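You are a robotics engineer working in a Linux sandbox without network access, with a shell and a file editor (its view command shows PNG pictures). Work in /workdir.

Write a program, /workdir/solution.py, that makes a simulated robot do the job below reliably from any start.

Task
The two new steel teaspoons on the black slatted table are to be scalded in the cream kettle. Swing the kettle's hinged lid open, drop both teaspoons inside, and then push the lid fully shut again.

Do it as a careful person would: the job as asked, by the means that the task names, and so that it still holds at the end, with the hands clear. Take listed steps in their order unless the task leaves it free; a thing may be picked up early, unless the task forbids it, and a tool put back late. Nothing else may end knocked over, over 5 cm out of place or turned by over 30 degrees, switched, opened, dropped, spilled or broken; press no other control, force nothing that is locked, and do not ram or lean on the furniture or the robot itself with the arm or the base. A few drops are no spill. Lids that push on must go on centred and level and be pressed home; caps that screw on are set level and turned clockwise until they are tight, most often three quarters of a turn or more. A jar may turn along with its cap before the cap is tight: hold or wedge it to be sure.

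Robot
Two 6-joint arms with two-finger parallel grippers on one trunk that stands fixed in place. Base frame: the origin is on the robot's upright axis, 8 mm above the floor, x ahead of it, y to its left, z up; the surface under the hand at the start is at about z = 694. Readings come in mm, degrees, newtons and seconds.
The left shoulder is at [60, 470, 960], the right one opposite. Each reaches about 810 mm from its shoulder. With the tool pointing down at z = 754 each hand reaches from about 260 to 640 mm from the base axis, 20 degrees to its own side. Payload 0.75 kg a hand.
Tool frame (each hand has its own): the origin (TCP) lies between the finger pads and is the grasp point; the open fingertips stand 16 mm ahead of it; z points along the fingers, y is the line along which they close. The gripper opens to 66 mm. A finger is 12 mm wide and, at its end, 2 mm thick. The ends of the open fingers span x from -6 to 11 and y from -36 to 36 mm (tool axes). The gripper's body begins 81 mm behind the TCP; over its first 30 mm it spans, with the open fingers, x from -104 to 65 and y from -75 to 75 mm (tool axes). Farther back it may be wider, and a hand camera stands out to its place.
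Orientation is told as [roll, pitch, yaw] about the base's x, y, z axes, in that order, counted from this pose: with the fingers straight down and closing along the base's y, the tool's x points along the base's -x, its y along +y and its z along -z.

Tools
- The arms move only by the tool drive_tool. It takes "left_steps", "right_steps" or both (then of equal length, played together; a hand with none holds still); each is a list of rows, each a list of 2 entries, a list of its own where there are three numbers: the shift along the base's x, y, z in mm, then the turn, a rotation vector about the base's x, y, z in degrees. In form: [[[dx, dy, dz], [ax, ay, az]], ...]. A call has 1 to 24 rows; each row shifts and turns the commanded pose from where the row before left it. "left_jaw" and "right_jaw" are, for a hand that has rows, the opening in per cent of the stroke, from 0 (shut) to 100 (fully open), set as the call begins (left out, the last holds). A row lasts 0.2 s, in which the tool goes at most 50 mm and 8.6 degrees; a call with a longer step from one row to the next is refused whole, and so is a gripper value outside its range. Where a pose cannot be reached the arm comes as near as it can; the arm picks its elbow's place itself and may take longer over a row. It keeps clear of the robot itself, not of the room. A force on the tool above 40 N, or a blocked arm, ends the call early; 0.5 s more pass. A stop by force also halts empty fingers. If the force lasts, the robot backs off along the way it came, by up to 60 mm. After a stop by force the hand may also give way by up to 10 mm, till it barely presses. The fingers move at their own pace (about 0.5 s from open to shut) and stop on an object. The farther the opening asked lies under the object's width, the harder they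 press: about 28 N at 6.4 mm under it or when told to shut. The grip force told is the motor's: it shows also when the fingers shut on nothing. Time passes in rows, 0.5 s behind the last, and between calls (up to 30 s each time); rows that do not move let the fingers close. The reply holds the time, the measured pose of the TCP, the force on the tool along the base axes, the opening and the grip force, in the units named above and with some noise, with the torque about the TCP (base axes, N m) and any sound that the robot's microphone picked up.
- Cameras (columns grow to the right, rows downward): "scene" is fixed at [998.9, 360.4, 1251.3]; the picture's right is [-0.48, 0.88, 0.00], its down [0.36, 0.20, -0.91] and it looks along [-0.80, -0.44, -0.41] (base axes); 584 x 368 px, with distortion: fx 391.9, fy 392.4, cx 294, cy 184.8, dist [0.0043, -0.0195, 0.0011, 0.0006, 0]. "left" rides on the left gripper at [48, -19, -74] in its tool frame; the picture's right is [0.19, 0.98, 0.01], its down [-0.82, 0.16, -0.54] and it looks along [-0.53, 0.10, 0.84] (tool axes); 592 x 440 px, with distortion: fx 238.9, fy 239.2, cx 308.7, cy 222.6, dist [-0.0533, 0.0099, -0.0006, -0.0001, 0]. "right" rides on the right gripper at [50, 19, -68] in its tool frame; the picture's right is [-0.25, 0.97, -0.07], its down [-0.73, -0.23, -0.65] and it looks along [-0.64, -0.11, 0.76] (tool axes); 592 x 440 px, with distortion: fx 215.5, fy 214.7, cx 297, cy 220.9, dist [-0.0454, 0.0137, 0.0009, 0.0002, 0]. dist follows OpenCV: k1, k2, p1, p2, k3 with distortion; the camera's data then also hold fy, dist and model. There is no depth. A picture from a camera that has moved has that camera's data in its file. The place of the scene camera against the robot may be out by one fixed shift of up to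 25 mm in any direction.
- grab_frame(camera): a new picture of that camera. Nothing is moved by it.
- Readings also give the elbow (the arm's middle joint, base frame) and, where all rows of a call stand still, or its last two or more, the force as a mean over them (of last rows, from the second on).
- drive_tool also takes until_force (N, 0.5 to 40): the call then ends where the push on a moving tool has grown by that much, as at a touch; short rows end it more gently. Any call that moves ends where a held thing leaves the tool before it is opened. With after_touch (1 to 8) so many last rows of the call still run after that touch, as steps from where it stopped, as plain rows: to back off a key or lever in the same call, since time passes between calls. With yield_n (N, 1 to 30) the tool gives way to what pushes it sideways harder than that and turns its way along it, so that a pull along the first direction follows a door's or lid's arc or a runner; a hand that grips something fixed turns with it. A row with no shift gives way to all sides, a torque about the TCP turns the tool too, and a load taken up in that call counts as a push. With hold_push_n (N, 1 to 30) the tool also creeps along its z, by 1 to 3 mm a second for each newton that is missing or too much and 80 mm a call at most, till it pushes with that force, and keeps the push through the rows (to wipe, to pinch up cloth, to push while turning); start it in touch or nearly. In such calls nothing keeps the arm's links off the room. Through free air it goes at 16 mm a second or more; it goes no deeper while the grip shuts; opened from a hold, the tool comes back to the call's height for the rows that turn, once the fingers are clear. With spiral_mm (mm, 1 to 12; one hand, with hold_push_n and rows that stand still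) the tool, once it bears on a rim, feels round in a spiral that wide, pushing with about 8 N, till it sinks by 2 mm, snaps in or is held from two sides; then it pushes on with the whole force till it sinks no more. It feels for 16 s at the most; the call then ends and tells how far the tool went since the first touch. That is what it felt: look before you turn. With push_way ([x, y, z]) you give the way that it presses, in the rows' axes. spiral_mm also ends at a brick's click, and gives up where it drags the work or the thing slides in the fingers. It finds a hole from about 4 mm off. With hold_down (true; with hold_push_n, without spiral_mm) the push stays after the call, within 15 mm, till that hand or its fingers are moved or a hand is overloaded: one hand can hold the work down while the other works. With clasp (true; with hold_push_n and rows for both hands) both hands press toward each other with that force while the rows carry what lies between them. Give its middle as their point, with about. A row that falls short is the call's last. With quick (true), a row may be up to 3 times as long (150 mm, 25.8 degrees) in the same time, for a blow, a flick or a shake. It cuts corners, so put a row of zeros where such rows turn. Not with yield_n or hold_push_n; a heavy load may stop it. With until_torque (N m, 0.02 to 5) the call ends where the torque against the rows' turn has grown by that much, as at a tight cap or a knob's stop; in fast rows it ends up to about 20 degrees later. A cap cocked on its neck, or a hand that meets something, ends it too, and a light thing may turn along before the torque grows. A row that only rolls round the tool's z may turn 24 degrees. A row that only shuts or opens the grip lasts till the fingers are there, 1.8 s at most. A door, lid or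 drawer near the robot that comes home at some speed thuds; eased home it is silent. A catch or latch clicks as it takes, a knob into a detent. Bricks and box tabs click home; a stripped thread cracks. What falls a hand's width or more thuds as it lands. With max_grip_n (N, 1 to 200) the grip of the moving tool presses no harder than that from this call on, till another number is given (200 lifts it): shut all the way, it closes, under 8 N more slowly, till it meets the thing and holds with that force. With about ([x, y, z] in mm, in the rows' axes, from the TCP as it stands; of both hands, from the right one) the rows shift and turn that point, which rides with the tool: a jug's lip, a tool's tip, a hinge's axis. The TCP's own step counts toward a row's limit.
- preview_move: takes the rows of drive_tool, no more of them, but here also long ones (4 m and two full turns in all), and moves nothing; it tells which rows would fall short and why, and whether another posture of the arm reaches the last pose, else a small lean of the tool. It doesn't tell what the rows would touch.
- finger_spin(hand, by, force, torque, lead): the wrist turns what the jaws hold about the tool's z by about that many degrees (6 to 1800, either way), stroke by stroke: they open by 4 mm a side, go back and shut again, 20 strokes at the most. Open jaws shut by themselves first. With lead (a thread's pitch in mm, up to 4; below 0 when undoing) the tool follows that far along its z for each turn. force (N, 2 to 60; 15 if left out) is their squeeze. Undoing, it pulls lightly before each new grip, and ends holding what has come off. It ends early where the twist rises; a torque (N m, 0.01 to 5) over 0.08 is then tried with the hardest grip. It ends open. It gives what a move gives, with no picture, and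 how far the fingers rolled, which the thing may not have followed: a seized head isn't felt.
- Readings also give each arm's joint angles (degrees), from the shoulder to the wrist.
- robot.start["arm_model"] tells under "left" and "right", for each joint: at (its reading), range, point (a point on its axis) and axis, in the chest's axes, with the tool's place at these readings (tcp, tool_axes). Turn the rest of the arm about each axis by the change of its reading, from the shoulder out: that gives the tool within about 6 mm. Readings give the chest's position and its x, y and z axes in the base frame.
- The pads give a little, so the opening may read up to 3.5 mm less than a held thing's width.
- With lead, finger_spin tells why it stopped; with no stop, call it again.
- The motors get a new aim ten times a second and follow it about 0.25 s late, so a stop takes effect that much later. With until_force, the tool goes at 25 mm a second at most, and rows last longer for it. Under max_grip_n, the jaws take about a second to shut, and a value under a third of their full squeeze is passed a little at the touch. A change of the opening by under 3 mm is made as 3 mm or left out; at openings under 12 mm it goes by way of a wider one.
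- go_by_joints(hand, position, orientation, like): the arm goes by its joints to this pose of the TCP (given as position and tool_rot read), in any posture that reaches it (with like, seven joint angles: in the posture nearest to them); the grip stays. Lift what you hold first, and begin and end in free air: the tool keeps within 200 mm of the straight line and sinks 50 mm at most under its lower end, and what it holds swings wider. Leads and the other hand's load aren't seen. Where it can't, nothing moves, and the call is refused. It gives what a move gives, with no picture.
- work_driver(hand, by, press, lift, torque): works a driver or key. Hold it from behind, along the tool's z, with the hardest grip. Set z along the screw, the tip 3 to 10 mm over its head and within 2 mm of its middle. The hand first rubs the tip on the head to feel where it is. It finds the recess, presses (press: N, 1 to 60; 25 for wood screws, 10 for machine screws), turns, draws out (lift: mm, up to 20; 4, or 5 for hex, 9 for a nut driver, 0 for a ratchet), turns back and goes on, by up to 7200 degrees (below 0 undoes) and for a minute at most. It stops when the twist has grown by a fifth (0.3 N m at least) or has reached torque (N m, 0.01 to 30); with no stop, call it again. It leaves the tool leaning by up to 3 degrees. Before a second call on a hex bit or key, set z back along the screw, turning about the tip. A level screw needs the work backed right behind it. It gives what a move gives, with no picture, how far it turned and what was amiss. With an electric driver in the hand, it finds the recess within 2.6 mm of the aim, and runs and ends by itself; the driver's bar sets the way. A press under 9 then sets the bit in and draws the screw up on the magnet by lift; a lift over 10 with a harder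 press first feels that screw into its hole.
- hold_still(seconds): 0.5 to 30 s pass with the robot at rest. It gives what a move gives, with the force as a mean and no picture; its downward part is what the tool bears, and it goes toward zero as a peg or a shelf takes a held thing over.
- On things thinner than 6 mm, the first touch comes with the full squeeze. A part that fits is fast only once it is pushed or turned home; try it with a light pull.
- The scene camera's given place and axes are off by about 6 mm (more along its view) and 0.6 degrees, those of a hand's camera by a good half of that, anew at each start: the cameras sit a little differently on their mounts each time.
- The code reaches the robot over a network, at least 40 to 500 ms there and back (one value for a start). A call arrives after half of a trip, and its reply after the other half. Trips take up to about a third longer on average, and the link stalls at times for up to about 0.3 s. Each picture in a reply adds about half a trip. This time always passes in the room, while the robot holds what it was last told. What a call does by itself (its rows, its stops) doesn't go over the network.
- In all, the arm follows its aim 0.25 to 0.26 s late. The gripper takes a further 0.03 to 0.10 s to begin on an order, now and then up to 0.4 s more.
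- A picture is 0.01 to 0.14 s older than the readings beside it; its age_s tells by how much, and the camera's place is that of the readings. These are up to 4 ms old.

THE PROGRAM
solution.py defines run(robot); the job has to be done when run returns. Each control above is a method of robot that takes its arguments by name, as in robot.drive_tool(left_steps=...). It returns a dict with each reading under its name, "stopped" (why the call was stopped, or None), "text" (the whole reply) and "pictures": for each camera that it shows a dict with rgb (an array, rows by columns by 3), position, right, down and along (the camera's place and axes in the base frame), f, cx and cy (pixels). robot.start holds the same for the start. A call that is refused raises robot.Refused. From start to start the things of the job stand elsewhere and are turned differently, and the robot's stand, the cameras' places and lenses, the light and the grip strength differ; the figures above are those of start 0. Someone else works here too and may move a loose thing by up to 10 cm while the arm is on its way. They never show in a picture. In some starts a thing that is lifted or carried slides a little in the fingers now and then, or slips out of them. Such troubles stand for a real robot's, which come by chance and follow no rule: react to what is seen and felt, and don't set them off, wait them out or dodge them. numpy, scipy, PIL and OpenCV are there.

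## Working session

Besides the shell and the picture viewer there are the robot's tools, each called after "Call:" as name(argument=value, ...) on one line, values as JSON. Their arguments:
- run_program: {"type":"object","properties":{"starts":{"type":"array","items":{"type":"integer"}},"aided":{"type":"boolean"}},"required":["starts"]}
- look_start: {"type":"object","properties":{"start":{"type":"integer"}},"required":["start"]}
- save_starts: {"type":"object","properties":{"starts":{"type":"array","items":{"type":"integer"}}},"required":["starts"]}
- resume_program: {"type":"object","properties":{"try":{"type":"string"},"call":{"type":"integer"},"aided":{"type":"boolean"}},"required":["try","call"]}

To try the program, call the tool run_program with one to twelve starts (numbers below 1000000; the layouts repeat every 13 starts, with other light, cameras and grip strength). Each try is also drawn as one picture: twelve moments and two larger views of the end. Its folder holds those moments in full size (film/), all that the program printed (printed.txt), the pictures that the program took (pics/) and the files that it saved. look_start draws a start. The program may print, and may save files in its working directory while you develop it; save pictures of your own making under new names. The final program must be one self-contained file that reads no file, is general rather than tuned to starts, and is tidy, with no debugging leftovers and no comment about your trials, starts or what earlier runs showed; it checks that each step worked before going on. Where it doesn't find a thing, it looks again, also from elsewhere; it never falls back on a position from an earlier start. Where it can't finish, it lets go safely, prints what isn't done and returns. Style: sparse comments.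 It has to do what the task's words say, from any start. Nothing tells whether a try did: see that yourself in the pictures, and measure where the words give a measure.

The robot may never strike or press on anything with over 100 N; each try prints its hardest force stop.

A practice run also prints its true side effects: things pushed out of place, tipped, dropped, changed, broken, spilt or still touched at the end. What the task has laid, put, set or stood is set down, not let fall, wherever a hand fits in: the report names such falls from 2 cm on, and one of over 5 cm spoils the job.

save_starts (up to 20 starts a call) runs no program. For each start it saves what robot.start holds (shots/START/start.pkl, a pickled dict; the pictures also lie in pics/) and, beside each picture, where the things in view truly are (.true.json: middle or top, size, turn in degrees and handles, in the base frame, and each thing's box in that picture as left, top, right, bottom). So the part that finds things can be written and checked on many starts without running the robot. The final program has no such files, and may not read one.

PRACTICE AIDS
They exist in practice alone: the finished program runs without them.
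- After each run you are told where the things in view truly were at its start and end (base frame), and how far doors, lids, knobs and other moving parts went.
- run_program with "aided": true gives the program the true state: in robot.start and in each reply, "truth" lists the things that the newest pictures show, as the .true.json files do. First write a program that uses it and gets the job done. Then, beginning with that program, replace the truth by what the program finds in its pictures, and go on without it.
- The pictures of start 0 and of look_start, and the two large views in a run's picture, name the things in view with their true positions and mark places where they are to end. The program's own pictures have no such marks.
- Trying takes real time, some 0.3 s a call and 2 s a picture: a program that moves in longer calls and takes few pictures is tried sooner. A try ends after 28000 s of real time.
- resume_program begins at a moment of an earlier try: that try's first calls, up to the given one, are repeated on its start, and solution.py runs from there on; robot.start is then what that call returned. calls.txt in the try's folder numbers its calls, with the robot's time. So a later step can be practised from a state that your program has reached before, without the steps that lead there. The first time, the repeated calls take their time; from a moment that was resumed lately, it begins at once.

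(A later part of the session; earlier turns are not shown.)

```bash
cd /workdir && cat src/e_arm.py src/f_plan.py
```

```text
# Arms

STROKE = 66.0
FINGERTIP = np.array([3.5, 0.0, 16.0])
PLATFORM_FRONT, PLATFORM_TOP, PLATFORM_BOTTOM = 200.0, 840.0, 760.0
CLUTTER_HEIGHT = 50.0
CRANK = 11.23
LIMITS = np.array([[-125, -60, 42, -125, 12, -170], [125, 66, 160, 125, 122, 170]])
# How far a joint's aim has to lead it before friction lets it move.
SLACK = np.array([0.2, 0.75, 0.5, 0.0, 0.15, 0.0])
# Degrees that a joint gives per N m.
GIVE = np.array([0.5, 0.33, 0.2, 1.0, 0.5, 1.0])
# Balls (x, y, z, radius in tool axes) that enclose one finger and the rest of the hand.
FINGER_BALLS = np.array([[3.5, 2, 11, 5], [2, 5, -2, 9], [1, 8, -17, 14], [0, 13, -36, 21], [0, 16, -62, 27]])
HAND_BALLS = np.array([[0, 48, -92, 27], [0, -48, -92, 27], [0, 0, -105, 36], [0, 0, -150, 38], [0, 0, -195, 38],
                       [-50, 0, -105, 26], [-82, 0, -102, 29], [45, 0, -86, 28]])


class Arm:
    def __init__(self, rig, name, table_z):
        self.rig, self.name = rig, name
        model = rig.robot.start["arm_model"][name]
        points = np.array(model["point"])
        self.shoulder = points[1] + rig.reply["chest position"]
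        self.side = np.sign(self.shoulder[1])
        self.upper, self.fore, self.hand = length(np.diff([*points[1::2], model["tcp"]], axis=0))
        self.table_z, self.doubt, self.skew = table_z, 35.0, np.eye(3)
        self.lead, self.strained = np.zeros(6), 0.0
        self.mount_error = self.way_out = self.hold = None
        self.load = ()

    def read(self, key):
        return np.array(self.rig.reply[f"{self.name}_{key}"], float)

    @property
    def p(self):
        return self.read("position") - self.table_z * UP

    @property
    def R(self):
        return self.skew @ Rotation.from_euler("xyz", self.read("tool_rot"), degrees=True).as_matrix() @ pointing(0)

    @property
    def q(self):
        return self.joints(self.p, self.R)

    @property
    def opening(self):
        return float(self.read("gripper_width"))

    @property
    def push(self):
        return float(self.read("wrist_force")[2])

    def joints(self, p, R):
        R = self.skew.T @ R
        wrist = p + self.table_z * UP - self.hand * R[..., 2] - self.shoulder
        reach = length(wrist)
        bend = np.arccos(np.clip((reach ** 2 - self.upper ** 2 - self.fore ** 2) / (2 * self.upper * self.fore), -1, 1))
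        lift = np.arccos(wrist[..., 2] / reach) - np.angle(self.upper + self.fore * np.exp(1j * bend))
        waist, shoulder, elbow = bearing(wrist), np.degrees(lift) - CRANK, np.degrees(bend) + CRANK
        W = inverse(about("z", waist) @ about("y", shoulder + elbow)) @ R
        pitch = np.degrees(np.arccos(np.clip(W[..., 2, 2], -1, 1)))
        return np.stack([waist, shoulder, elbow, bearing(W[..., 2]), pitch, bearing(W[..., 2, :] * [-1, 1, 1])], -1)

    def links(self, q):
        """Elbow, wrist, TCP and tool axes at these joint angles."""
        waist = about("z", q[..., 0])
        fore = waist @ about("y", q[..., 1] + q[..., 2])
        R = fore @ about("z", q[..., 3]) @ about("y", q[..., 4]) @ about("z", q[..., 5])
        elbow = self.shoulder - self.table_z * UP + self.upper * (waist @ about("y", q[..., 1] + CRANK))[..., 2]
        wrist = elbow + self.fore * fore[..., 2]
        return elbow, wrist, wrist + self.hand * R[..., 2], self.skew @ R

    def ease(self, p, R):
        """Degrees to the nearest joint limit; negative where the pose is out of reach."""
        q = self.joints(p, R)
        return np.minimum(q - LIMITS[0], LIMITS[1] - q).min(-1)

    def balls(self, q, opening=None, load=()):
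        """Middles and radii of balls round the forearm and hand, and the fingers if their opening is given."""
        elbow, wrist, p, R = self.links(q)
        parts = [HAND_BALLS, np.reshape(load, (-1, 4))]
        if opening is not None:
            parts += [(FINGER_BALLS + [0, opening / 2, 0, 0]) * [1, side, 1, 1] for side in (1, -1)]
        parts = np.vstack(parts)
        fore = wrist[..., None, :] + np.linspace(0.2, 0.8, 4)[:, None] * (elbow - wrist)[..., None, :]
        return np.concatenate([fore, p[..., None, :] + parts[:, :3] @ inverse(R)], -2), np.r_[[38] * 4, parts[:, 3]]

    def bulk(self):
        return self.balls(self.q, self.opening)

    def clearance(self, q, obstacle, opening=None, load=()):
        middles, radii = self.balls(q, opening, load)
        z = middles[..., 2] + self.table_z
        platform = np.hypot(np.maximum(middles[..., 0] - PLATFORM_FRONT, 0), z - np.clip(z, PLATFORM_BOTTOM, PLATFORM_TOP))
        return (np.minimum(obstacle(middles), platform) - radii).min(-1)

    def call(self, rows, **options):
        self.rig.reply = self.rig.robot.drive_tool(**{f"{self.name}_steps": rows}, **options)
        self.rig.sounds += str(self.rig.reply.get("heard", ""))
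        if self.rig.reply["stopped"]:
            self.lead, self.strained = np.zeros(6), 0.0
            raise Trouble(f"the {self.name} arm stopped: {self.rig.reply['stopped']}")

    def grip(self, opening, **options):
        self.call([STILL] * 4, **{f"{self.name}_jaw": 100 * opening / STROKE}, **options)

    def open_to(self, opening):
        if abs(self.opening - opening) > 4:
            self.grip(opening)

    def divided(self, path, pace):
        """Joint waypoints at most pace mm and 7 degrees of the tool apart."""
        points = [path[0]]
        for a, b in zip(path, path[1:]):
            p, R = self.links(np.linspace(a, b, 9))[2:]
            steps = 8 * max(length(np.diff(p, axis=0)).max() / pace, length(turn_of(R[1:] @ inverse(R[:-1]))).max() / 7)
            points += list(np.linspace(a, b, int(steps) + 2)[1:])
        return np.array(points)

    def drive(self, path, pace):
        path = self.divided([self.q, *path], pace)
        leads = [self.lead]
        for step in np.diff(path, axis=0):
            leads.append(np.clip(leads[-1] + 4 * step, -SLACK, SLACK))
        p, R = self.links(path + leads)[2:]
        rows = []
        for shift, spin in zip(np.diff(p, axis=0), turn_of(R[1:] @ inverse(R[:-1])) @ self.skew):
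            n = int(max(length(shift) / 48, length(spin) / 8.4)) + 1
            rows += [[(shift / n).tolist(), (spin / n).tolist()]] * n
        rows.append(STILL)
        self.lead = np.zeros(6)
        for i in range(0, len(rows), 24):
            self.call(rows[i:i + 24])
        self.lead = np.clip(leads[-1] + path[-1] - self.q, -SLACK, SLACK)

    def line(self, p, R=None, pace=20.0):
        R = self.R if R is None else R
        shares = np.linspace(0, 1, int(length(p - self.p) / 18) + 2)[1:, None]
        self.drive(self.joints(self.p + shares * (p - self.p), turn(shares * turn_of(R @ self.R.T)) @ self.R), pace)

    def settle(self, p, R, within=1.5, pace=20.0):
        for _ in range(5):
            if length(p - self.p) < within and length(turn_of(R @ self.R.T)) < within + 0.5:
                break
            self.line(p, R, pace)

    def strain(self, force):
        """Pull upward by about that many newtons more, or press down if negative."""
        levers = np.degrees(self.links(self.q + np.eye(6))[2] - self.p)[:, 2] / 1000
        p, R = self.links(self.q + force * levers * GIVE)[2:]
        self.call([[((p - self.p) / 2).tolist(), (turn_of(R @ self.R.T) / 2).tolist()]] * 2 + [STILL] * 2)
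        self.lead = np.sign(force * levers) * SLACK
        self.strained += force

    def relax(self):
        while abs(self.strained) > 1:
            self.strain(-np.clip(self.strained, -12, 12))

    def press(self, force):
        """Bear down till the force reads that much. Returns whether something took the push."""
        lowest = self.p[2] - 16
        for _ in range(14):
            self.strain(-3.5)
            if self.push > force or self.p[2] < lowest:
                break
        return self.push > force

    def travel(self, p, R, pace=36.0):
        """Go to a pose through free air, raising and drawing in the arm as far as the way needs it."""
        def obstacle(points):
            return np.minimum(self.rig.from_things(points, self), points[..., 2] - CLUTTER_HEIGHT)

        ends = np.array([self.q, self.joints(p, R)])
        wanted = min(25, *self.clearance(ends, obstacle, self.opening, self.load) - 2)
        detours = grid([0, 8, 16, 28, 42], [0, 15, 30], [0, 8, 16, 28, 42], [0, 15, 30])
        for detour in detours[np.argsort(detours.sum(1), kind="stable")]:
            vias = ends + detour.reshape(2, 2) @ [[0, -1, 0, 0, 1, 0], [0, -1, 1, 0, 0, 0]]
            path = [np.clip(via, *LIMITS) for via, end in zip(vias, ends) if (via != end).any()] + [ends[1]]
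            if self.clearance(self.divided([ends[0], *path], 12), obstacle, self.opening, self.load).min() >= wanted:
                return self.drive(path, pace)
        raise Trouble(f"no free way for the {self.name} arm")


# Choosing poses

KNOB_IN_TOOL = np.array([3.5, 0.0, 8.0])
HANDLE_IN_TOOL = np.array([3.5, 0.0, 3.0])
HANDLE = np.array([84.0, 0.0, 178.0])
SPOUT = np.array([-66.0, 0.0, 196.0])
KNOB_OPENING, HANDLE_OPENING, SPOON_OPENING = 45.0, 52.0, 28.0
SPOON_IN_SIGHT = np.array([-30.0, 0.0, 95.0])
SPOON_GRIP = -15.0
HOLDING_BACK = 55.0
REACH = 790.0
RELAY_COST = 2.5
TABLE_FRONT = 280.0


def shortfall(value, wanted):
    """A cost that starts below the wanted margin and forbids a negative one."""
    return np.where(value < 0, np.inf, (np.maximum(wanted - value, 0) / wanted) ** 2)


def from_balls(points, middles, radii):
    return (length(points[..., None, :] - middles) - radii).min(-1)


def pose_cost(arm, p, R, obstacle, opening=None, load=()):
    cost = shortfall(arm.ease(p, R), 15)
    ok = np.isfinite(cost)
    cost[ok] += shortfall(arm.clearance(arm.joints(p[ok], R[ok]), obstacle, opening, load) - 5, 20)
    return cost


def knob_pose(kettle, hold, angle, back=0.0):
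    """The tool on the knob. A hold is its turn on the knob and its lean against the shut and the open lid."""
    twist, lean_shut, lean_open = np.transpose(hold)
    R = kettle.lid_axes(angle) @ pointing(twist, lean_shut + (lean_open - lean_shut) * angle / LID_OPEN)
    return kettle.on_lid(KNOB, angle) - R @ (KNOB_IN_TOOL + back * UP), R


def knob_holds(arm, kettle):
    leans = span(70, 10)
    holds = grid(np.arange(-180, 180, 15), span(60, 10), leans)
    cost = np.sin(np.radians(holds[:, 0])) ** 2 * (0.2 + np.abs(holds[:, 2] - holds[:, 1]) / 150)
    cost += 0.6 * (holds[:, 1] / 60) ** 2 + 0.5 * (holds[:, 2] / 70) ** 4
    for angle, back in ((0, 0), (0, 50), (25, 0), (55, 0), (LID_OPEN, 0), (LID_OPEN, 45)):
        ok = np.isfinite(cost)
        cost[ok] += pose_cost(arm, *knob_pose(kettle, holds[ok], angle, back), Kettle(*kettle.p[:2], kettle.yaw, angle).distance)
    best = cost.reshape(-1, len(leans)).argmin(1) + np.arange(0, len(cost), len(leans))
    best = best[np.argsort(cost[best])]
    return cost[best], holds[best]


def holding_pose(kettle, by_handle, R, back=0.0):
    """The tool pinching the handle's top or with its tips on the spout, R being in the kettle's axes."""
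    R = kettle.R @ R
    if by_handle:
        return kettle.p + kettle.R @ HANDLE - R @ (HANDLE_IN_TOOL + back * UP), R
    return kettle.p + kettle.R @ SPOUT - R @ FINGERTIP + back * UP, R


def holding_ways(arm, kettle, by_handle):
    if by_handle:
        roll, flip, lean = grid(span(60, 10), [0, 180], span(60, 10)).T
        ways = about("x", roll) @ pointing(flip, lean)
    else:
        yaw, lean, spin = grid(np.arange(-180, 180, 15), np.arange(10, 61, 10), [0, 90, 180, 270]).T
        ways = pointing(yaw, lean) @ about("z", spin)
    cost = sum(pose_cost(arm, *holding_pose(kettle, by_handle, ways, back), kettle.distance) for back in (0, HOLDING_BACK))
    return cost + 0.3 * (1 + ways[:, 2, 2]), ways


def plan_opening(arms, kettle, limit=np.inf):
    """Which arm swings the lid and how, and how the other one holds the kettle down; None if that costs over limit."""
    plan = None
    for holder, puller in (arms, arms[::-1]):
        holds = None
        for by_handle in (False, True):
            cost, ways = holding_ways(holder, kettle, by_handle)
            if cost.min() >= limit or length((kettle.p - puller.shoulder)[:2]) > REACH:
                continue
            holds = holds or knob_holds(puller, kettle)
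            q = np.stack([holder.joints(*holding_pose(kettle, by_handle, ways, back)) for back in (0, HOLDING_BACK)], 1)
            for hold_cost, hold in zip(*holds):
                ok = np.flatnonzero(hold_cost + cost < limit)
                if not len(ok):
                    break
                sweep = [puller.joints(*knob_pose(kettle, hold, angle, back)) for angle, back in ((0, 0), (20, 0), (0, 50))]
                middles, radii = puller.balls(np.array(sweep), KNOB_OPENING)
                room = holder.clearance(q[ok], lambda points: from_balls(points, np.vstack(middles), np.tile(radii, 3)), 50 * by_handle)
                total = hold_cost + cost[ok] + shortfall(room.min(1) - 5, 30)
                if total.min() < limit:
                    limit, plan = total.min(), (puller, hold, holder, by_handle, ways[ok[total.argmin()]])
    return plan


def plan_slide(arms, kettle, goal):
    """The arm and its way of pinching the handle to slide the kettle to goal, or None."""
    options = []
    for arm in arms:
        cost, ways = holding_ways(arm, kettle, True)
        cost = cost + holding_ways(arm, goal, True)[0]
        options.append((-cost.min(), arm, ways[cost.argmin()]))
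    merit, arm, way = best_first(options)[0]
    return (arm, way) if np.isfinite(merit) else None


def handier_place(arms, kettle, obstacles):
    """The nearest free place for the kettle at which both arms can work on it, or None."""
    far = max(arms, key=lambda arm: length(arm.shoulder - kettle.p))
    moves = grid(np.arange(20, 221, 20), span(40, 20), span(75, 25))
    for distance, veer, spin in moves[np.argsort(length(moves / [50, 70, 35]))]:
        shift = distance * heading(bearing(far.shoulder - kettle.p) + veer)
        way = [Kettle(*(kettle.p + share * shift)[:2], kettle.yaw + share * spin) for share in np.linspace(0, 1, 6)]
        room = [passing.from_body(obstacles).min(initial=15) for passing in way]
        if way[-1].p[0] >= min(kettle.p[0], TABLE_FRONT + 80) and min(room) >= room[0] - 1:
            if plan_opening(arms, way[-1], 0.9) and plan_slide(arms, kettle, way[-1]):
                return way[-1]
    return None


def plan_look(arm, target, distance, worth, obstacle):
    """The cost and pose of a look at target; worth rates cameras by their places and a test of what they see."""
    yaw, lean, side, aim = grid(np.arange(-180, 180, 15), np.arange(-30, 81, 10), span(30, 15), [5, 17, 29]).T
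    R = pointing(yaw, lean, side)
    p = target - (R @ (arm.eye.p + distance * about("y", -aim)[..., 2])[..., None])[..., 0]
    cost = pose_cost(arm, p, R, obstacle, STROKE) + (arm.joints(p, R)[:, 5] / 300) ** 2
    p, R, cost = (values[np.isfinite(cost)] for values in (p, R, cost))
    if not len(cost):
        return np.inf, None, None
    cost -= 5 * worth(p + R @ arm.eye.p, lambda points: arm.eye.sees((points - p[:, None]) @ R))
    return cost.min(), p[cost.argmin()], R[cost.argmin()]


def clear_sight(cameras, cells, kettle):
    """How well each camera resolves each spot of the table, from 0 to 1, the kettle hiding some."""
    rays = cameras[:, None] - cells
    hidden = [length((cells + rays * z / rays[..., 2:] - kettle.p)[..., :2]) < 85 for z in (0, 100, 200)]
    return np.minimum(rays[..., 2] * 450 ** 2 / length(rays) ** 3, 1) * ~np.any(hidden, 0)


def spoon_pose(place, hold):
    """The tool on a spoon's handle. A hold is its flip and twist against the spoon, its lean and its sideways tilt."""
    (x, y, yaw), (flip, twist, lean, side) = np.transpose(place), np.transpose(hold)
    R = pointing(yaw + flip + twist, lean, side)
    lift = 2.0 + np.abs(R[..., 2, :2]) @ [5, SPOON_OPENING / 2 - 4]
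    return np.stack(np.broadcast_arrays(x, y, lift), -1) + SPOON_GRIP * heading(yaw) - R @ FINGERTIP, R


def spoon_look_pose(place, hold):
    R = spoon_pose(place, hold)[1]
    return place * [1, 1, 0] - R @ SPOON_IN_SIGHT, R


def spoon_balls(hold):
    """Balls round a held spoon from its handle's end to its bowl, in tool axes."""
    p, R = spoon_pose(np.zeros(3), hold * [1, 0, 1, 1])
    return np.column_stack([(SPOON_BALLS[:, :3] - p) @ R, SPOON_BALLS[:, 3]])


def spoon_cost(arm, place, hold, obstacle):
    p, R = spoon_pose(place, hold)
    cost = pose_cost(arm, p, R, obstacle, SPOON_OPENING) + pose_cost(arm, p, R, lambda points: points[..., 2] - 25)
    return cost + pose_cost(arm, p + 40 * UP, R, obstacle, SPOON_OPENING) + ((hold[..., 1:] / [40, 40, 18]) ** 2).sum(-1)


def spoon_holds(arm, place, obstacle):
    """The cost and the best hold for each way round."""
    best = []
    for flip in (0, 180):
        holds = grid([flip], span(40, 10), span(50, 5), span(20, 5))
        cost = spoon_cost(arm, place, holds, obstacle) + np.minimum(pose_cost(arm, *spoon_look_pose(place, holds), obstacle, STROKE), 3)
        best += [(cost.min(), holds[cost.argmin()])] if np.isfinite(cost.min()) else []
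    return best


def plan_drop(arm, kettle, load):
    """The cost, the tool's places above and in the mouth, and its axes, with the spoon hanging steeply."""
    yaw, lean, spin = grid(bearing(kettle.p - arm.shoulder) + span(90, 15), np.arange(20, 91, 10), np.arange(-180, 180, 15)).T
    R = pointing(yaw, lean) @ about("z", spin)
    slope = np.degrees(np.arcsin(np.abs(R[:, 2] @ unit(load[-1, :3] - load[0, :3]))))
    i, dx, dy, depth = grid(np.flatnonzero(slope > 52), [-24, -12, 0, 12], span(24, 12), [8, 20, 35]).T
    R, slope = R[i.astype(int)], slope[i.astype(int)]
    ends = load[[0, -1], :3] @ inverse(R)
    p = kettle.p + np.stack([dx, dy, RIM + 8 - depth - ends[..., 2].min(1)], 1) @ kettle.R.T - ends.mean(1) * [1, 1, 0]
    above = p + (depth + 25)[:, None] * UP
    spread = length((p[:, None] + ends - kettle.p)[..., :2]).max(1)
    cost = shortfall(50 - spread, 35) + ((90 - slope) / 60) ** 2 + ((35 - depth) / 50) ** 2
    for place in (p, above):
        ok = np.isfinite(cost)
        cost[ok] += pose_cost(arm, place[ok], R[ok], kettle.distance, SPOON_OPENING, load)
    best = cost.argmin()
    return cost[best], above[best], p[best], R[best]


def plan_relay(giver, taker, hold, kettle, obstacles):
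    """A free place on the table where one arm can lay its spoon for the other."""
    places = grid(np.arange(TABLE_FRONT + 30, 500, 20), span(200, 20), np.arange(-180, 180, 15))
    spoon = placed(SPOON_BALLS[:, :3], places)
    room = np.minimum(kettle.distance(spoon) - 20, spoon[..., 0] - TABLE_FRONT + 10)
    if len(obstacles):
        room = np.minimum(room, cKDTree(obstacles).query(spoon)[0])
    cost = shortfall(room.min(1) - 25, 40) + 0.4 * np.cos(np.radians(places[:, 2])) ** 8
    places, cost = places[np.isfinite(cost)], cost[np.isfinite(cost)]
    cost += spoon_cost(giver, places, hold, kettle.distance)
    cost += np.min([spoon_cost(taker, places, other, kettle.distance) for other in grid([0, 180], [0], span(15, 15), [0])], 0)
    if not np.isfinite(cost).any():
        raise Trouble("no free place to pass the teaspoon to the other arm")
    return places[cost.argmin()]
```

```bash
cd /workdir && cat src/g_rig.py
```

```text
# Looking

TABLE_GUESS = 700.0
KETTLE_AREA = [470, -60], [200, 360]
SPOON_AREA = [430, 20], [230, 460]
KETTLE_SEEN, KETTLE_GLIMPSED = 0.09, 0.035
SPOON_SEEN, SPOON_GLIMPSED = 0.7, 0.5
EITHER_LID = LID_DOWN[:1], LID_UP


class Rig:
    """The arms, the cameras and what they have shown."""

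    def __init__(self, robot):
        self.robot, self.reply = robot, robot.start
        self.arms = [Arm(self, "left", TABLE_GUESS), Arm(self, "right", TABLE_GUESS)]
        self.scene = self.kettle = self.home = None
        self.sliding, self.sounds = False, ""
        self.spoons, self.clutter = [], np.zeros((0, 3))

    def other(self, arm):
        return self.arms[arm is self.arms[0]]

    def from_things(self, points, arm):
        room = from_balls(points, *self.other(arm).bulk())
        return room if self.kettle is None else np.minimum(room, self.kettle.distance(points))

    def obstacles(self):
        return np.vstack([self.clutter, *(placed(np.vstack(spoon_outline()), place)[0] for place in self.spoons[:2])])

    def grab(self, camera):
        return View(self.robot.grab_frame(camera=camera)["pictures"][camera])

    def park(self, *arms):
        for arm in arms:
            p = np.array([330, 540 * arm.side, 420])
            if length(arm.p - p) > 40:
                arm.travel(p, pointing(75 * arm.side, 20))

    def calibrate(self):
        for arm in self.arms:
            self.park(arm)
            fits = []
            for lean in (20, 40, 0):
                if fits:
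                    arm.line(arm.p, pointing(75 * arm.side, lean))
                view = self.grab(arm.name)
                fits.append(view.finger_shift(arm.read("position"), arm.R, arm.opening)[::-1])
                if fits[-1][0] > 0.45:
                    break
            arm.mount_error = best_first(fits)[0][1]
            view.p = view.p - arm.R @ arm.mount_error
            view.hide_fingers(arm.read("position"), arm.R, arm.opening)
            arm.eye = view.in_tool(arm.read("position"), arm.R)
        for _ in range(3):
            self.scene = self.grab("scene")
            if self.scene.level(self.scene.p.copy(), TABLE_GUESS + 15, 50):
                return
        raise Trouble("the slatted table is not seen")

    def scene_view(self):
        view = self.grab("scene")
        view.p, view.R = self.scene.p, self.scene.R
        for arm in self.arms if self.kettle else ():
            view.hide_balls(*arm.bulk(), self.kettle.p + 100 * UP)
        return view

    def hand_view(self, arm):
        """A picture referred to the table, which also tells how the hand truly stands."""
        view, p, R = self.grab(arm.name), arm.read("position"), arm.skew.T @ arm.R
        view.p = view.p - R @ arm.mount_error
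        view.hide_fingers(p, R, arm.opening)
        trial = copy(view)
        if trial.level(p, arm.table_z, arm.doubt, self.scene.slat_yaw):
            if length(turn_of(trial.skew)) < 9 and abs(trial.table_z - arm.table_z) < arm.doubt:
                arm.skew, arm.table_z, arm.doubt = trial.skew, trial.table_z, 14.0
        view.correct(p, arm.skew, arm.table_z)
        view.hide_balls(*self.other(arm).bulk(), view.p + 500 * view.R[:, 2])
        return view

    def look_at(self, target, distance, worth):
        def obstacle(points):
            return np.minimum(self.kettle.distance(points) - 30, points[..., 2] - 110) if self.kettle else points[..., 2] - 320

        plans = [(*plan_look(arm, target, distance, worth, obstacle), arm) for arm in self.arms]
        cost, p, R, arm = min(plans, key=lambda plan: plan[0])
        if not np.isfinite(cost):
            raise Trouble("there is no place to look from")
        self.park(self.other(arm))
        arm.travel(p, R)
        arm.open_to(STROKE)
        return self.hand_view(arm)

    def look_at_kettle(self, kettle, distance, rise):
        """A hand's view of the kettle's top from that many degrees above, rather from the spout's side."""
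        top = kettle.p + RIM * UP
        outline = kettle.p + np.vstack([top_outline(kettle.lid)[0][::6], np.linspace([70, 0, 180], [125, 0, 170], 5)]) @ kettle.R.T

        def worth(cameras, sees):
            toward = unit(cameras - top)
            return sees(outline).mean(1) - ((np.degrees(np.arcsin(toward[:, 2])) - rise) / 45) ** 2 - 0.15 * toward @ kettle.R[:, 0]

        return self.look_at(top, distance, worth)

    def note_kettle(self, place, lid):
        """Returns how far it stands from where it was. Where someone else has put it is its new home."""
        before, self.kettle = self.kettle, Kettle(*place[:3], lid)
        moved = self.kettle.apart(before) if self.home else np.inf
        if moved > 30 and not self.sliding:
            self.home = self.kettle
        self.sliding = False
        return moved

    def locate_kettle(self):
        """Find the kettle in the scene, then from above, and bring the scene camera in line with the hand's."""
        every_way = np.arange(-180, 180, 6)
        self.park(*self.arms)
        score, rough, lid = find_kettle(self.scene_view(), *KETTLE_AREA, every_way, EITHER_LID)
        self.kettle = Kettle(*rough[:3], lid) if score > KETTLE_SEEN else None
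        for guess in [self.kettle] * bool(self.kettle) + [Kettle(450, y, 0) for y in (-200, -20, 160)]:
            view = self.look_at_kettle(guess, 280, 65)
            score, place, _ = find_kettle(view, guess.p, [130, 130], every_way, [[guess.lid]])
            if score > KETTLE_SEEN:
                self.note_kettle(place, guess.lid)
                score, rough, _ = find_kettle(self.scene_view(), place, [44, 44], place[2] + span(6, 6), [[guess.lid]])
                if score > KETTLE_GLIMPSED:
                    self.scene.p = self.scene.p + self.kettle.p - rough[[0, 1, 3]]
                return
        raise Trouble("the kettle is not found")

    def refit_kettle(self, view, kettle, lids):
        """The fit near its last place, unless there is a clearly better one farther off."""
        near = find_kettle(view, kettle.p, [12, 12], kettle.yaw + span(8, 4), [lids])
        far = find_kettle(view, kettle.p, [128, 128], kettle.yaw + span(48, 6), [lids])
        return far if far[0] > max(near[0] + 0.04, KETTLE_SEEN) else near

    def check_kettle(self, arm=None):
        """Look at the kettle again, also with that hand from where it is. Returns how far it has moved."""
        kettle = self.kettle
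        score, place, _ = self.refit_kettle(self.scene_view(), kettle, [kettle.lid])
        if score > KETTLE_GLIMPSED:
            kettle = Kettle(*place[:3], kettle.lid)
        if arm:
            score, place, lid = self.refit_kettle(self.hand_view(arm), kettle, LID_UP if kettle.open else [kettle.lid])
            if score > KETTLE_GLIMPSED:
                kettle = Kettle(*place[:3], lid)
                arm.table_z += place[3]
        return self.note_kettle([*kettle.p[:2], kettle.yaw], kettle.lid)

    def check_lid(self):
        """See whether the lid stands open: with the arms out of the way and, in doubt, from close by."""
        self.park(*self.arms)
        view, margin = self.scene_view(), 0.0
        for rise in (45, 30, None):
            down, up = (self.refit_kettle(view, self.kettle, lids) for lids in EITHER_LID)
            margin += up[0] - down[0]
            score, place, lid = up if margin > 0 else down
            if score > KETTLE_GLIMPSED:
                self.note_kettle(place, lid)
            if abs(margin) > 0.04 or rise is None:
                return self.kettle.open
            view = self.look_at_kettle(self.kettle, 280, rise)

    def lid_gap(self):
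        """The angle at which the lowered lid lies, from a close and low look."""
        view = self.look_at_kettle(self.kettle, 220, 30)
        return find_kettle(view, self.kettle.p, [12, 12], self.kettle.yaw + span(8, 4), [np.arange(-1.0, 5.0)])[2]

    def survey(self, wanted):
        """Look over the table till that many teaspoons have shown clearly, and list the likely ones."""
        def sightings(view):
            self.kettle.hide_in(view)
            return [(score, place) for score, place in find_spoons(view, *SPOON_AREA) if score > SPOON_GLIMPSED and place[0] < 630]

        self.park(*self.arms)
        seen, self.clutter = [sightings(self.scene_view())], np.zeros((0, 3))
        cells = grid(np.arange(260, 630, 30), span(450, 30), [0])
        need = 1 / (1 + (length(cells - ([400, 0, 0] if wanted else self.kettle.p)) / 300) ** 4)
        for score, place in seen[0]:
            need += 20 * (score - SPOON_GLIMPSED) * (length(cells[:, :2] - place[:2]) < 90)
        need *= length(cells - self.kettle.p) > 85
        for _ in range(6):
            target = cells[(np.exp(-(length(cells - cells[:, None]) / 170) ** 2) @ need).argmax()]
            view = self.look_at(target, 380, lambda cameras, sees: sees(cells) * clear_sight(cameras, cells, self.kettle) @ need / need.sum())
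            seen.append(sightings(view))
            need *= 1 - 0.8 * (view.sees(cells[None]) * clear_sight(view.p[None], cells, self.kettle))[0]
            self.clutter = np.vstack([self.clutter, pale_things(view, *SPOON_AREA)])
            ranked = agreed(seen[::-1])
            if sum(weight > 0.33 for weight, _ in ranked) >= wanted:
                break
        self.spoons = [place for weight, place in ranked if weight > (0.12 if wanted else 0.25)]
```

```bash
cd /workdir && cat src/h_job.py; cat dev/dbg.py dev/dbg2.py dev/rec.py dev/tr.sh dev/mk.sh
```

```text
# The job

class Job(Rig):
    def __init__(self, robot):
        super().__init__(robot)
        self.inside = 0

    def attempt(self, step, tries):
        for left in reversed(range(tries)):
            try:
                return step()
            except (Trouble, self.robot.Refused) as trouble:
                if not left:
                    raise
                print(f"Trying again: {trouble}")
                self.stand_back()

    def let_go(self, arm):
        """Ease off, open the fingers and leave by the way they came."""
        if arm.way_out is not None:
            (way, opening), arm.way_out = arm.way_out, None
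            arm.relax()
            arm.open_to(opening)
            arm.line(arm.p + arm.R @ way)

    def stand_back(self):
        for move in (self.let_go, self.park, self.park):
            for arm in sorted(self.arms, key=lambda arm: -arm.p[2]):
                try:
                    move(arm)
                except (Trouble, self.robot.Refused) as trouble:
                    print(f"While standing back: {trouble}")

    def reach_for(self, arm, pose, opening, back):
        """Bring the fingers to pose(0) on the kettle by way of pose(back), looking as they near it."""
        p, R = pose(back)
        arm.travel(p, R)
        arm.open_to(opening)
        arm.way_out = (p - pose(0)[0]) @ R, opening
        for distance, within in ((back / 2, 3.0), (0, 1.5)):
            if self.check_kettle(arm) > 20:
                raise Trouble("the kettle has moved")
            arm.settle(*pose(distance), within)

    def reach_knob(self, arm, hold):
        self.reach_for(arm, lambda back: knob_pose(self.kettle, hold, self.kettle.lid, back), KNOB_OPENING, 45)

    def pinch(self, arm, what):
        arm.grip(0)
        if not 17 < arm.opening < 30:
            raise Trouble(f"the fingers missed the {what}")

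    def slide_kettle(self, goal):
        plan = plan_slide(self.arms, self.kettle, goal)
        if plan is None:
            raise Trouble("the kettle's handle is out of reach")
        arm, way = plan
        self.park(self.other(arm))
        self.reach_for(arm, lambda back: holding_pose(self.kettle, True, way, back), HANDLE_OPENING, HOLDING_BACK)
        self.pinch(arm, "handle")
        p, R = holding_pose(goal, True, way)
        self.sliding = True
        arm.line(p + 3 * UP, R, 4)
        self.kettle = Kettle(*goal.p[:2], goal.yaw, self.kettle.lid)
        self.let_go(arm)
        self.check_kettle(arm)

    def unlatch(self, arm):
        height = arm.p[2]
        for _ in range(18):
            arm.strain(2)
            if arm.p[2] > height + 3:
                arm.strained = 0.0
                return
            if arm.push < -28:
                break
        raise Trouble("the lid's catch did not give")

    def swing(self, arm, hold, start, end):
        angles = np.linspace(start, end, int(abs(end - start) / 6) + 2)[1:]
        arm.drive([arm.joints(*knob_pose(self.kettle, hold, angle)) for angle in angles], 5)
        self.kettle = Kettle(*self.kettle.p[:2], self.kettle.yaw, min(end, LID_OPEN))
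        if arm.opening < 8:
            raise Trouble("the knob slipped out of the fingers")

    def open_lid(self):
        if self.check_lid():
            return
        for _ in range(3):
            plan = plan_opening(self.arms, self.kettle, 1.3)
            goal = None if plan else handier_place(self.arms, self.kettle, self.obstacles())
            if goal is None:
                break
            self.slide_kettle(goal)
        plan = plan or plan_opening(self.arms, self.kettle)
        if plan is None:
            raise Trouble("the two arms cannot both reach the kettle")
        puller, hold, holder, by_handle, way = plan
        self.park(puller)
        self.reach_for(holder, lambda back: holding_pose(self.kettle, by_handle, way, back), HANDLE_OPENING * by_handle, HOLDING_BACK)
        if by_handle:
            self.pinch(holder, "handle")
        if not holder.press(16):
            raise Trouble("the kettle is not held down")
        self.reach_knob(puller, hold)
        self.pinch(puller, "knob")
        self.unlatch(puller)
        self.swing(puller, hold, 4, 18)
        self.let_go(holder)
        self.park(holder)
        self.swing(puller, hold, 18, LID_OPEN + 3)
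        self.let_go(puller)
        if not self.check_lid():
            raise Trouble("the lid did not stay open")

    def choose_hold(self, place):
        options = []
        for arm in self.arms:
            for cost, hold in spoon_holds(arm, place, self.kettle.distance):
                options.append((-cost - min(plan_drop(arm, self.kettle, spoon_balls(hold))[0], RELAY_COST), arm, hold))
        if not options:
            raise Trouble("a teaspoon lies out of reach")
        return best_first(options)[0][1:]

    def eye_spoon(self, place):
        """Look closely till the spoon is where the hand expects it. Returns the arm, its hold and the place."""
        for _ in range(4):
            arm, hold = self.choose_hold(place)
            p, R = spoon_look_pose(place, hold)
            if np.isfinite(pose_cost(arm, p[None], R[None], self.kettle.distance, STROKE)[0]):
                self.park(self.other(arm))
                arm.open_to(STROKE)
                arm.travel(p, R)
                view = self.hand_view(arm)
            else:
                view = self.look_from(arm, place * [1, 1, 0], 240)
            self.kettle.hide_in(view)
            found = [(score - length(seen[:2] - place[:2]) / 500, seen) for score, seen in find_spoons(view, place, [170, 170])
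                     if score > SPOON_SEEN]
            if not found:
                return None
            expected, place = place, best_first(found)[0][1]
            if same_spoon(place, expected) and np.isfinite(spoon_cost(arm, place, hold[None], self.kettle.distance)[0]):
                return arm, hold, place
        return None

    def pick(self, arm, hold, place):
        p, R = spoon_pose(place, hold)
        arm.open_to(SPOON_OPENING)
        arm.travel(p + 40 * UP, R)
        arm.way_out = 70 * R[2], SPOON_OPENING
        arm.settle(p + 18 * UP, R, 2.5)
        arm.settle(p, R, 2.0, 8)
        arm.grip(0)
        if not 1.2 < arm.opening < 12:
            raise Trouble("the fingers missed the teaspoon")
        arm.way_out, arm.hold, arm.load = None, hold, spoon_balls(hold)
        arm.line(p + 70 * UP, R, 12)

    def release(self, arm, way_out):
        if arm.opening < 1.2:
            raise Trouble("the teaspoon slipped out of the fingers")
        arm.grip(SPOON_OPENING)
        arm.hold, arm.load, arm.way_out = None, (), (way_out @ arm.R, SPOON_OPENING)

    def lay_down(self, arm, taker):
        place = plan_relay(arm, taker, arm.hold, self.kettle, self.obstacles())
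        p, R = spoon_pose(place, arm.hold * [1, 0, 1, 1])
        arm.travel(p + 70 * UP, R)
        arm.settle(p + 15 * UP, R, 3)
        arm.settle(p, R, 2, 6)
        self.release(arm, 70 * UP)
        self.spoons.insert(0, place)
        self.let_go(arm)

    def deliver(self, arm):
        cost, above, p, R = plan_drop(arm, self.kettle, arm.load)
        if cost > RELAY_COST and cost > plan_drop(self.other(arm), self.kettle, arm.load)[0]:
            return self.lay_down(arm, self.other(arm))
        if not np.isfinite(cost):
            raise Trouble("the kettle's mouth is out of reach")
        arm.travel(above, R, 28)
        if self.check_kettle() > 12:
            return None
        arm.settle(above, R, 3)
        arm.settle(p, R, 3, 10)
        self.release(arm, above - p)
        self.inside += 1
        return self.let_go(arm)

    def load_spoons(self):
        for _ in range(20):
            carrier = next((arm for arm in self.arms if arm.hold is not None), None)
            if carrier and carrier.opening < 1.2:
                carrier.hold, carrier.load, self.spoons = None, (), []
            elif carrier:
                self.deliver(carrier)
            elif not self.check_lid():
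                self.open_lid()
            else:
                if not self.spoons or self.inside >= 2:
                    self.survey(max(2 - self.inside, 0))
                    fresh = True
                else:
                    self.spoons, fresh = self.spoons[:2 - self.inside], False
                target = None
                while self.spoons and not target:
                    target = self.eye_spoon(self.spoons.pop(0))
                if target:
                    self.pick(*target)
                elif fresh and self.inside >= 2:
                    return
                elif fresh:
                    raise Trouble("a teaspoon is not found")
        raise Trouble("the teaspoons do not get into the kettle")

    def press_lid(self, arm, hold):
        p, R = knob_pose(self.kettle, hold, 0)
        arm.line(p - 3 * UP, R, 6)
        arm.press(26)

    def shut_lid(self):
        self.check_lid()
        merit, arm, hold = best_first([(-costs[0], arm, holds[0]) for arm in self.arms for costs, holds in [knob_holds(arm, self.kettle)]])[0]
        if not np.isfinite(merit):
            raise Trouble("the lid is out of reach")
        self.park(self.other(arm))
        self.reach_knob(arm, hold)
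        if self.kettle.open:
            self.pinch(arm, "knob")
            self.swing(arm, hold, self.kettle.lid, 4)
            arm.grip(KNOB_OPENING)
        self.press_lid(arm, hold)
        self.let_go(arm)
        if self.lid_gap() > 1.5:
            raise Trouble("the lid is not home")

    def put_kettle_back(self):
        for _ in range(3):
            if self.kettle.apart(self.home) < 25:
                return
            self.slide_kettle(self.home)
        raise Trouble("the kettle is not back in its place")


def run(robot):
    job = Job(robot)
    steps = [("check the cameras", job.calibrate, 2), ("find the kettle", job.locate_kettle, 2),
             ("find the teaspoons", lambda: job.survey(2), 2), ("open the lid", job.open_lid, 6),
             ("drop both teaspoons in", job.load_spoons, 7), ("push the lid shut", job.shut_lid, 5),
             ("leave the kettle in its place", job.put_kettle_back, 3)]
    try:
        while steps:
            job.attempt(*steps[0][1:])
            steps.pop(0)
        print("Both teaspoons are in the kettle and its lid is shut.")
    except (Trouble, robot.Refused) as trouble:
        print(f"Giving up: {trouble}. Not done: {', '.join(step[0] for step in steps)}.")
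    job.stand_back()

np.set_printoptions(suppress=True, linewidth=220, precision=1)
_trace = open('trace.txt', 'w')
def _say(*a): print('[%d]' % (len(_R.log) - 1), *a, file=_trace, flush=True)
def _truth(name):
    o = _R.log[-1][2]
    return [t for t in o.get('truth') or [] if t['name'] == name]
def _s(x):
    if isinstance(x, Arm): return x.name
    if isinstance(x, Kettle): return 'K%s' % np.array([*x.p[:2], x.yaw, x.lid])
    if callable(x) or isinstance(x, (Rig, View)): return ''
    if isinstance(x, (tuple, list)): return '(' + ' '.join(_s(y) for y in x) + ')'
    if isinstance(x, float): return '%.2f' % x
    if isinstance(x, np.ndarray) and x.ndim > 1: return 'z%s' % (x[:, 2] * 10) if x.shape == (3, 3) else '..'
    return str(x)
def _wrap(cls, n, after=None):
    f = getattr(cls, n)
    def g(*a, **k):
        if not after: _say('>', n, *[_s(x) for x in a])
        r = f(*a, **k)
        if after: _say('  ', n, *[_s(x) for x in a[:1]], after(r, *a))
        return r
    setattr(cls, n, g)
for _n in 'slide_kettle open_lid reach_for swing pick lay_down deliver shut_lid put_kettle_back stand_back'.split():
    if hasattr(Job, _n): _wrap(Job, _n)
_wrap(Job, 'survey', lambda r, j, *a: _s(j.spoons))
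_wrap(Job, 'unlatch', lambda r, j, a, *x: 'F %s' % a.read('wrist_force'))
_wrap(Job, 'pinch', lambda r, j, a, *x: a.opening)
_wrap(Arm, 'press', lambda r, a, *x: '%s F %s strained %.0f tip %s' % (r, a.read('wrist_force'), a.strained, a.p + a.R @ FINGERTIP))
_wrap(Arm, 'settle', lambda r, a, p, *x: 'off %s F %s w %.1f' % (a.p - p, a.read('wrist_force'), a.opening))
_views = []
_fk, _fs = find_kettle, find_spoons
def _keep(kind, view, *a):
    _views.append((kind, len(_R.log) - 1, view.p.copy(), view.R.copy(), np.packbits(view.clear > 0), a))
def find_kettle(view, *a):
    r = _fk(view, *a); t = _truth('kettle lid'); e = ''; _keep('kettle', view, *a)
    if t:
        yaw = bearing(np.array(t[0]['axis'])) - 90; c = np.array(t[0]['pivot']) - HINGE[0] * heading(yaw)
        e = 'err %s %.1f true lid %.1f' % (r[1][:2] - c[:2], wrap(r[1][2] - yaw), t[0]['now']) + ''.join(' TILT %s' % k['tilt'] for k in _truth('kettle') if k['tilt'])
    _say('    kettle', _R.log[-1][1].get('camera'), _s(r), e)
    return r
def find_spoons(view, *a):
    r = _fs(view, *a); _keep('spoons', view, *a)
    _say('    spoons', _R.log[-1][1].get('camera'), _s(r[:4]), [(t['centre'][:2], t['yaw']) for t in _truth('teaspoon')])
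    return r
_run0 = run
def run(robot):
    import pickle
    try: _run0(robot)
    finally: pickle.dump(_views, open('views.pkl', 'wb'))

# data gathering: inside views and an ajar look
_pl, _lg, _cl = Job.press_lid, Job.lid_gap, Job.check_lid
_first = [True]
def _press_lid(j, arm, hold):
    if not _first[0]: _pl(j, arm, hold)
def _lid_gap(j):
    r = _lg(j); j.check_kettle(); _say('GAP', r)
    if _first[0]:
        _first[0] = False; return 3
    return 0
def _check_lid(j):
    r = _cl(j)
    if r and j.inside not in _inside:
        _inside.add(j.inside); v = j.look_at_kettle(j.kettle, 240, 85); _say('INSIDE', j.inside); j.refit_kettle(v, j.kettle, [82.])
    return r
_inside = set()
Job.press_lid, Job.lid_gap, Job.check_lid = _press_lid, _lid_gap, _check_lid


_run = run
class _Rec:
    def __init__(s, r):
        s._r = r; s.start = r.start; s.Refused = r.Refused; s.log = [('start', {}, r.start)]
    def __getattr__(s, n):
        f = getattr(s._r, n)
        def g(**kw):
            o = f(**kw); s.log.append((n, kw, o))
            if o.get('stopped'): print('   [%d] STOP' % (len(s.log) - 1), o['stopped'][:150])
            for k, v in o.items():
                if any(w in k for w in ('sound', 'short', 'heard', 'micro')): print('   [%d]' % (len(s.log) - 1), k, v)
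            return o
        return g
def run(robot):
    import pickle
    global _R
    _R = _Rec(robot)
    try: _run(_R)
    finally: pickle.dump(_R.log, open('log.pkl', 'wb'))
#!/bin/bash
# tr.sh run from to
awk -v a=${2:-0} -v b=${3:-9999} '{n=substr($1,2,length($1)-2)+0; k=$1 $2; if(n>=a&&n<=b&&!($2=="kettle"&&k==last))print; last=k}' /workdir/runs/$1/trace.txt | tr -s ' ' | cut -c1-${4:-130}
#!/bin/bash
cd /workdir; cat src/*.py "$@" dev/rec.py > solution.py; python -m py_compile solution.py
```

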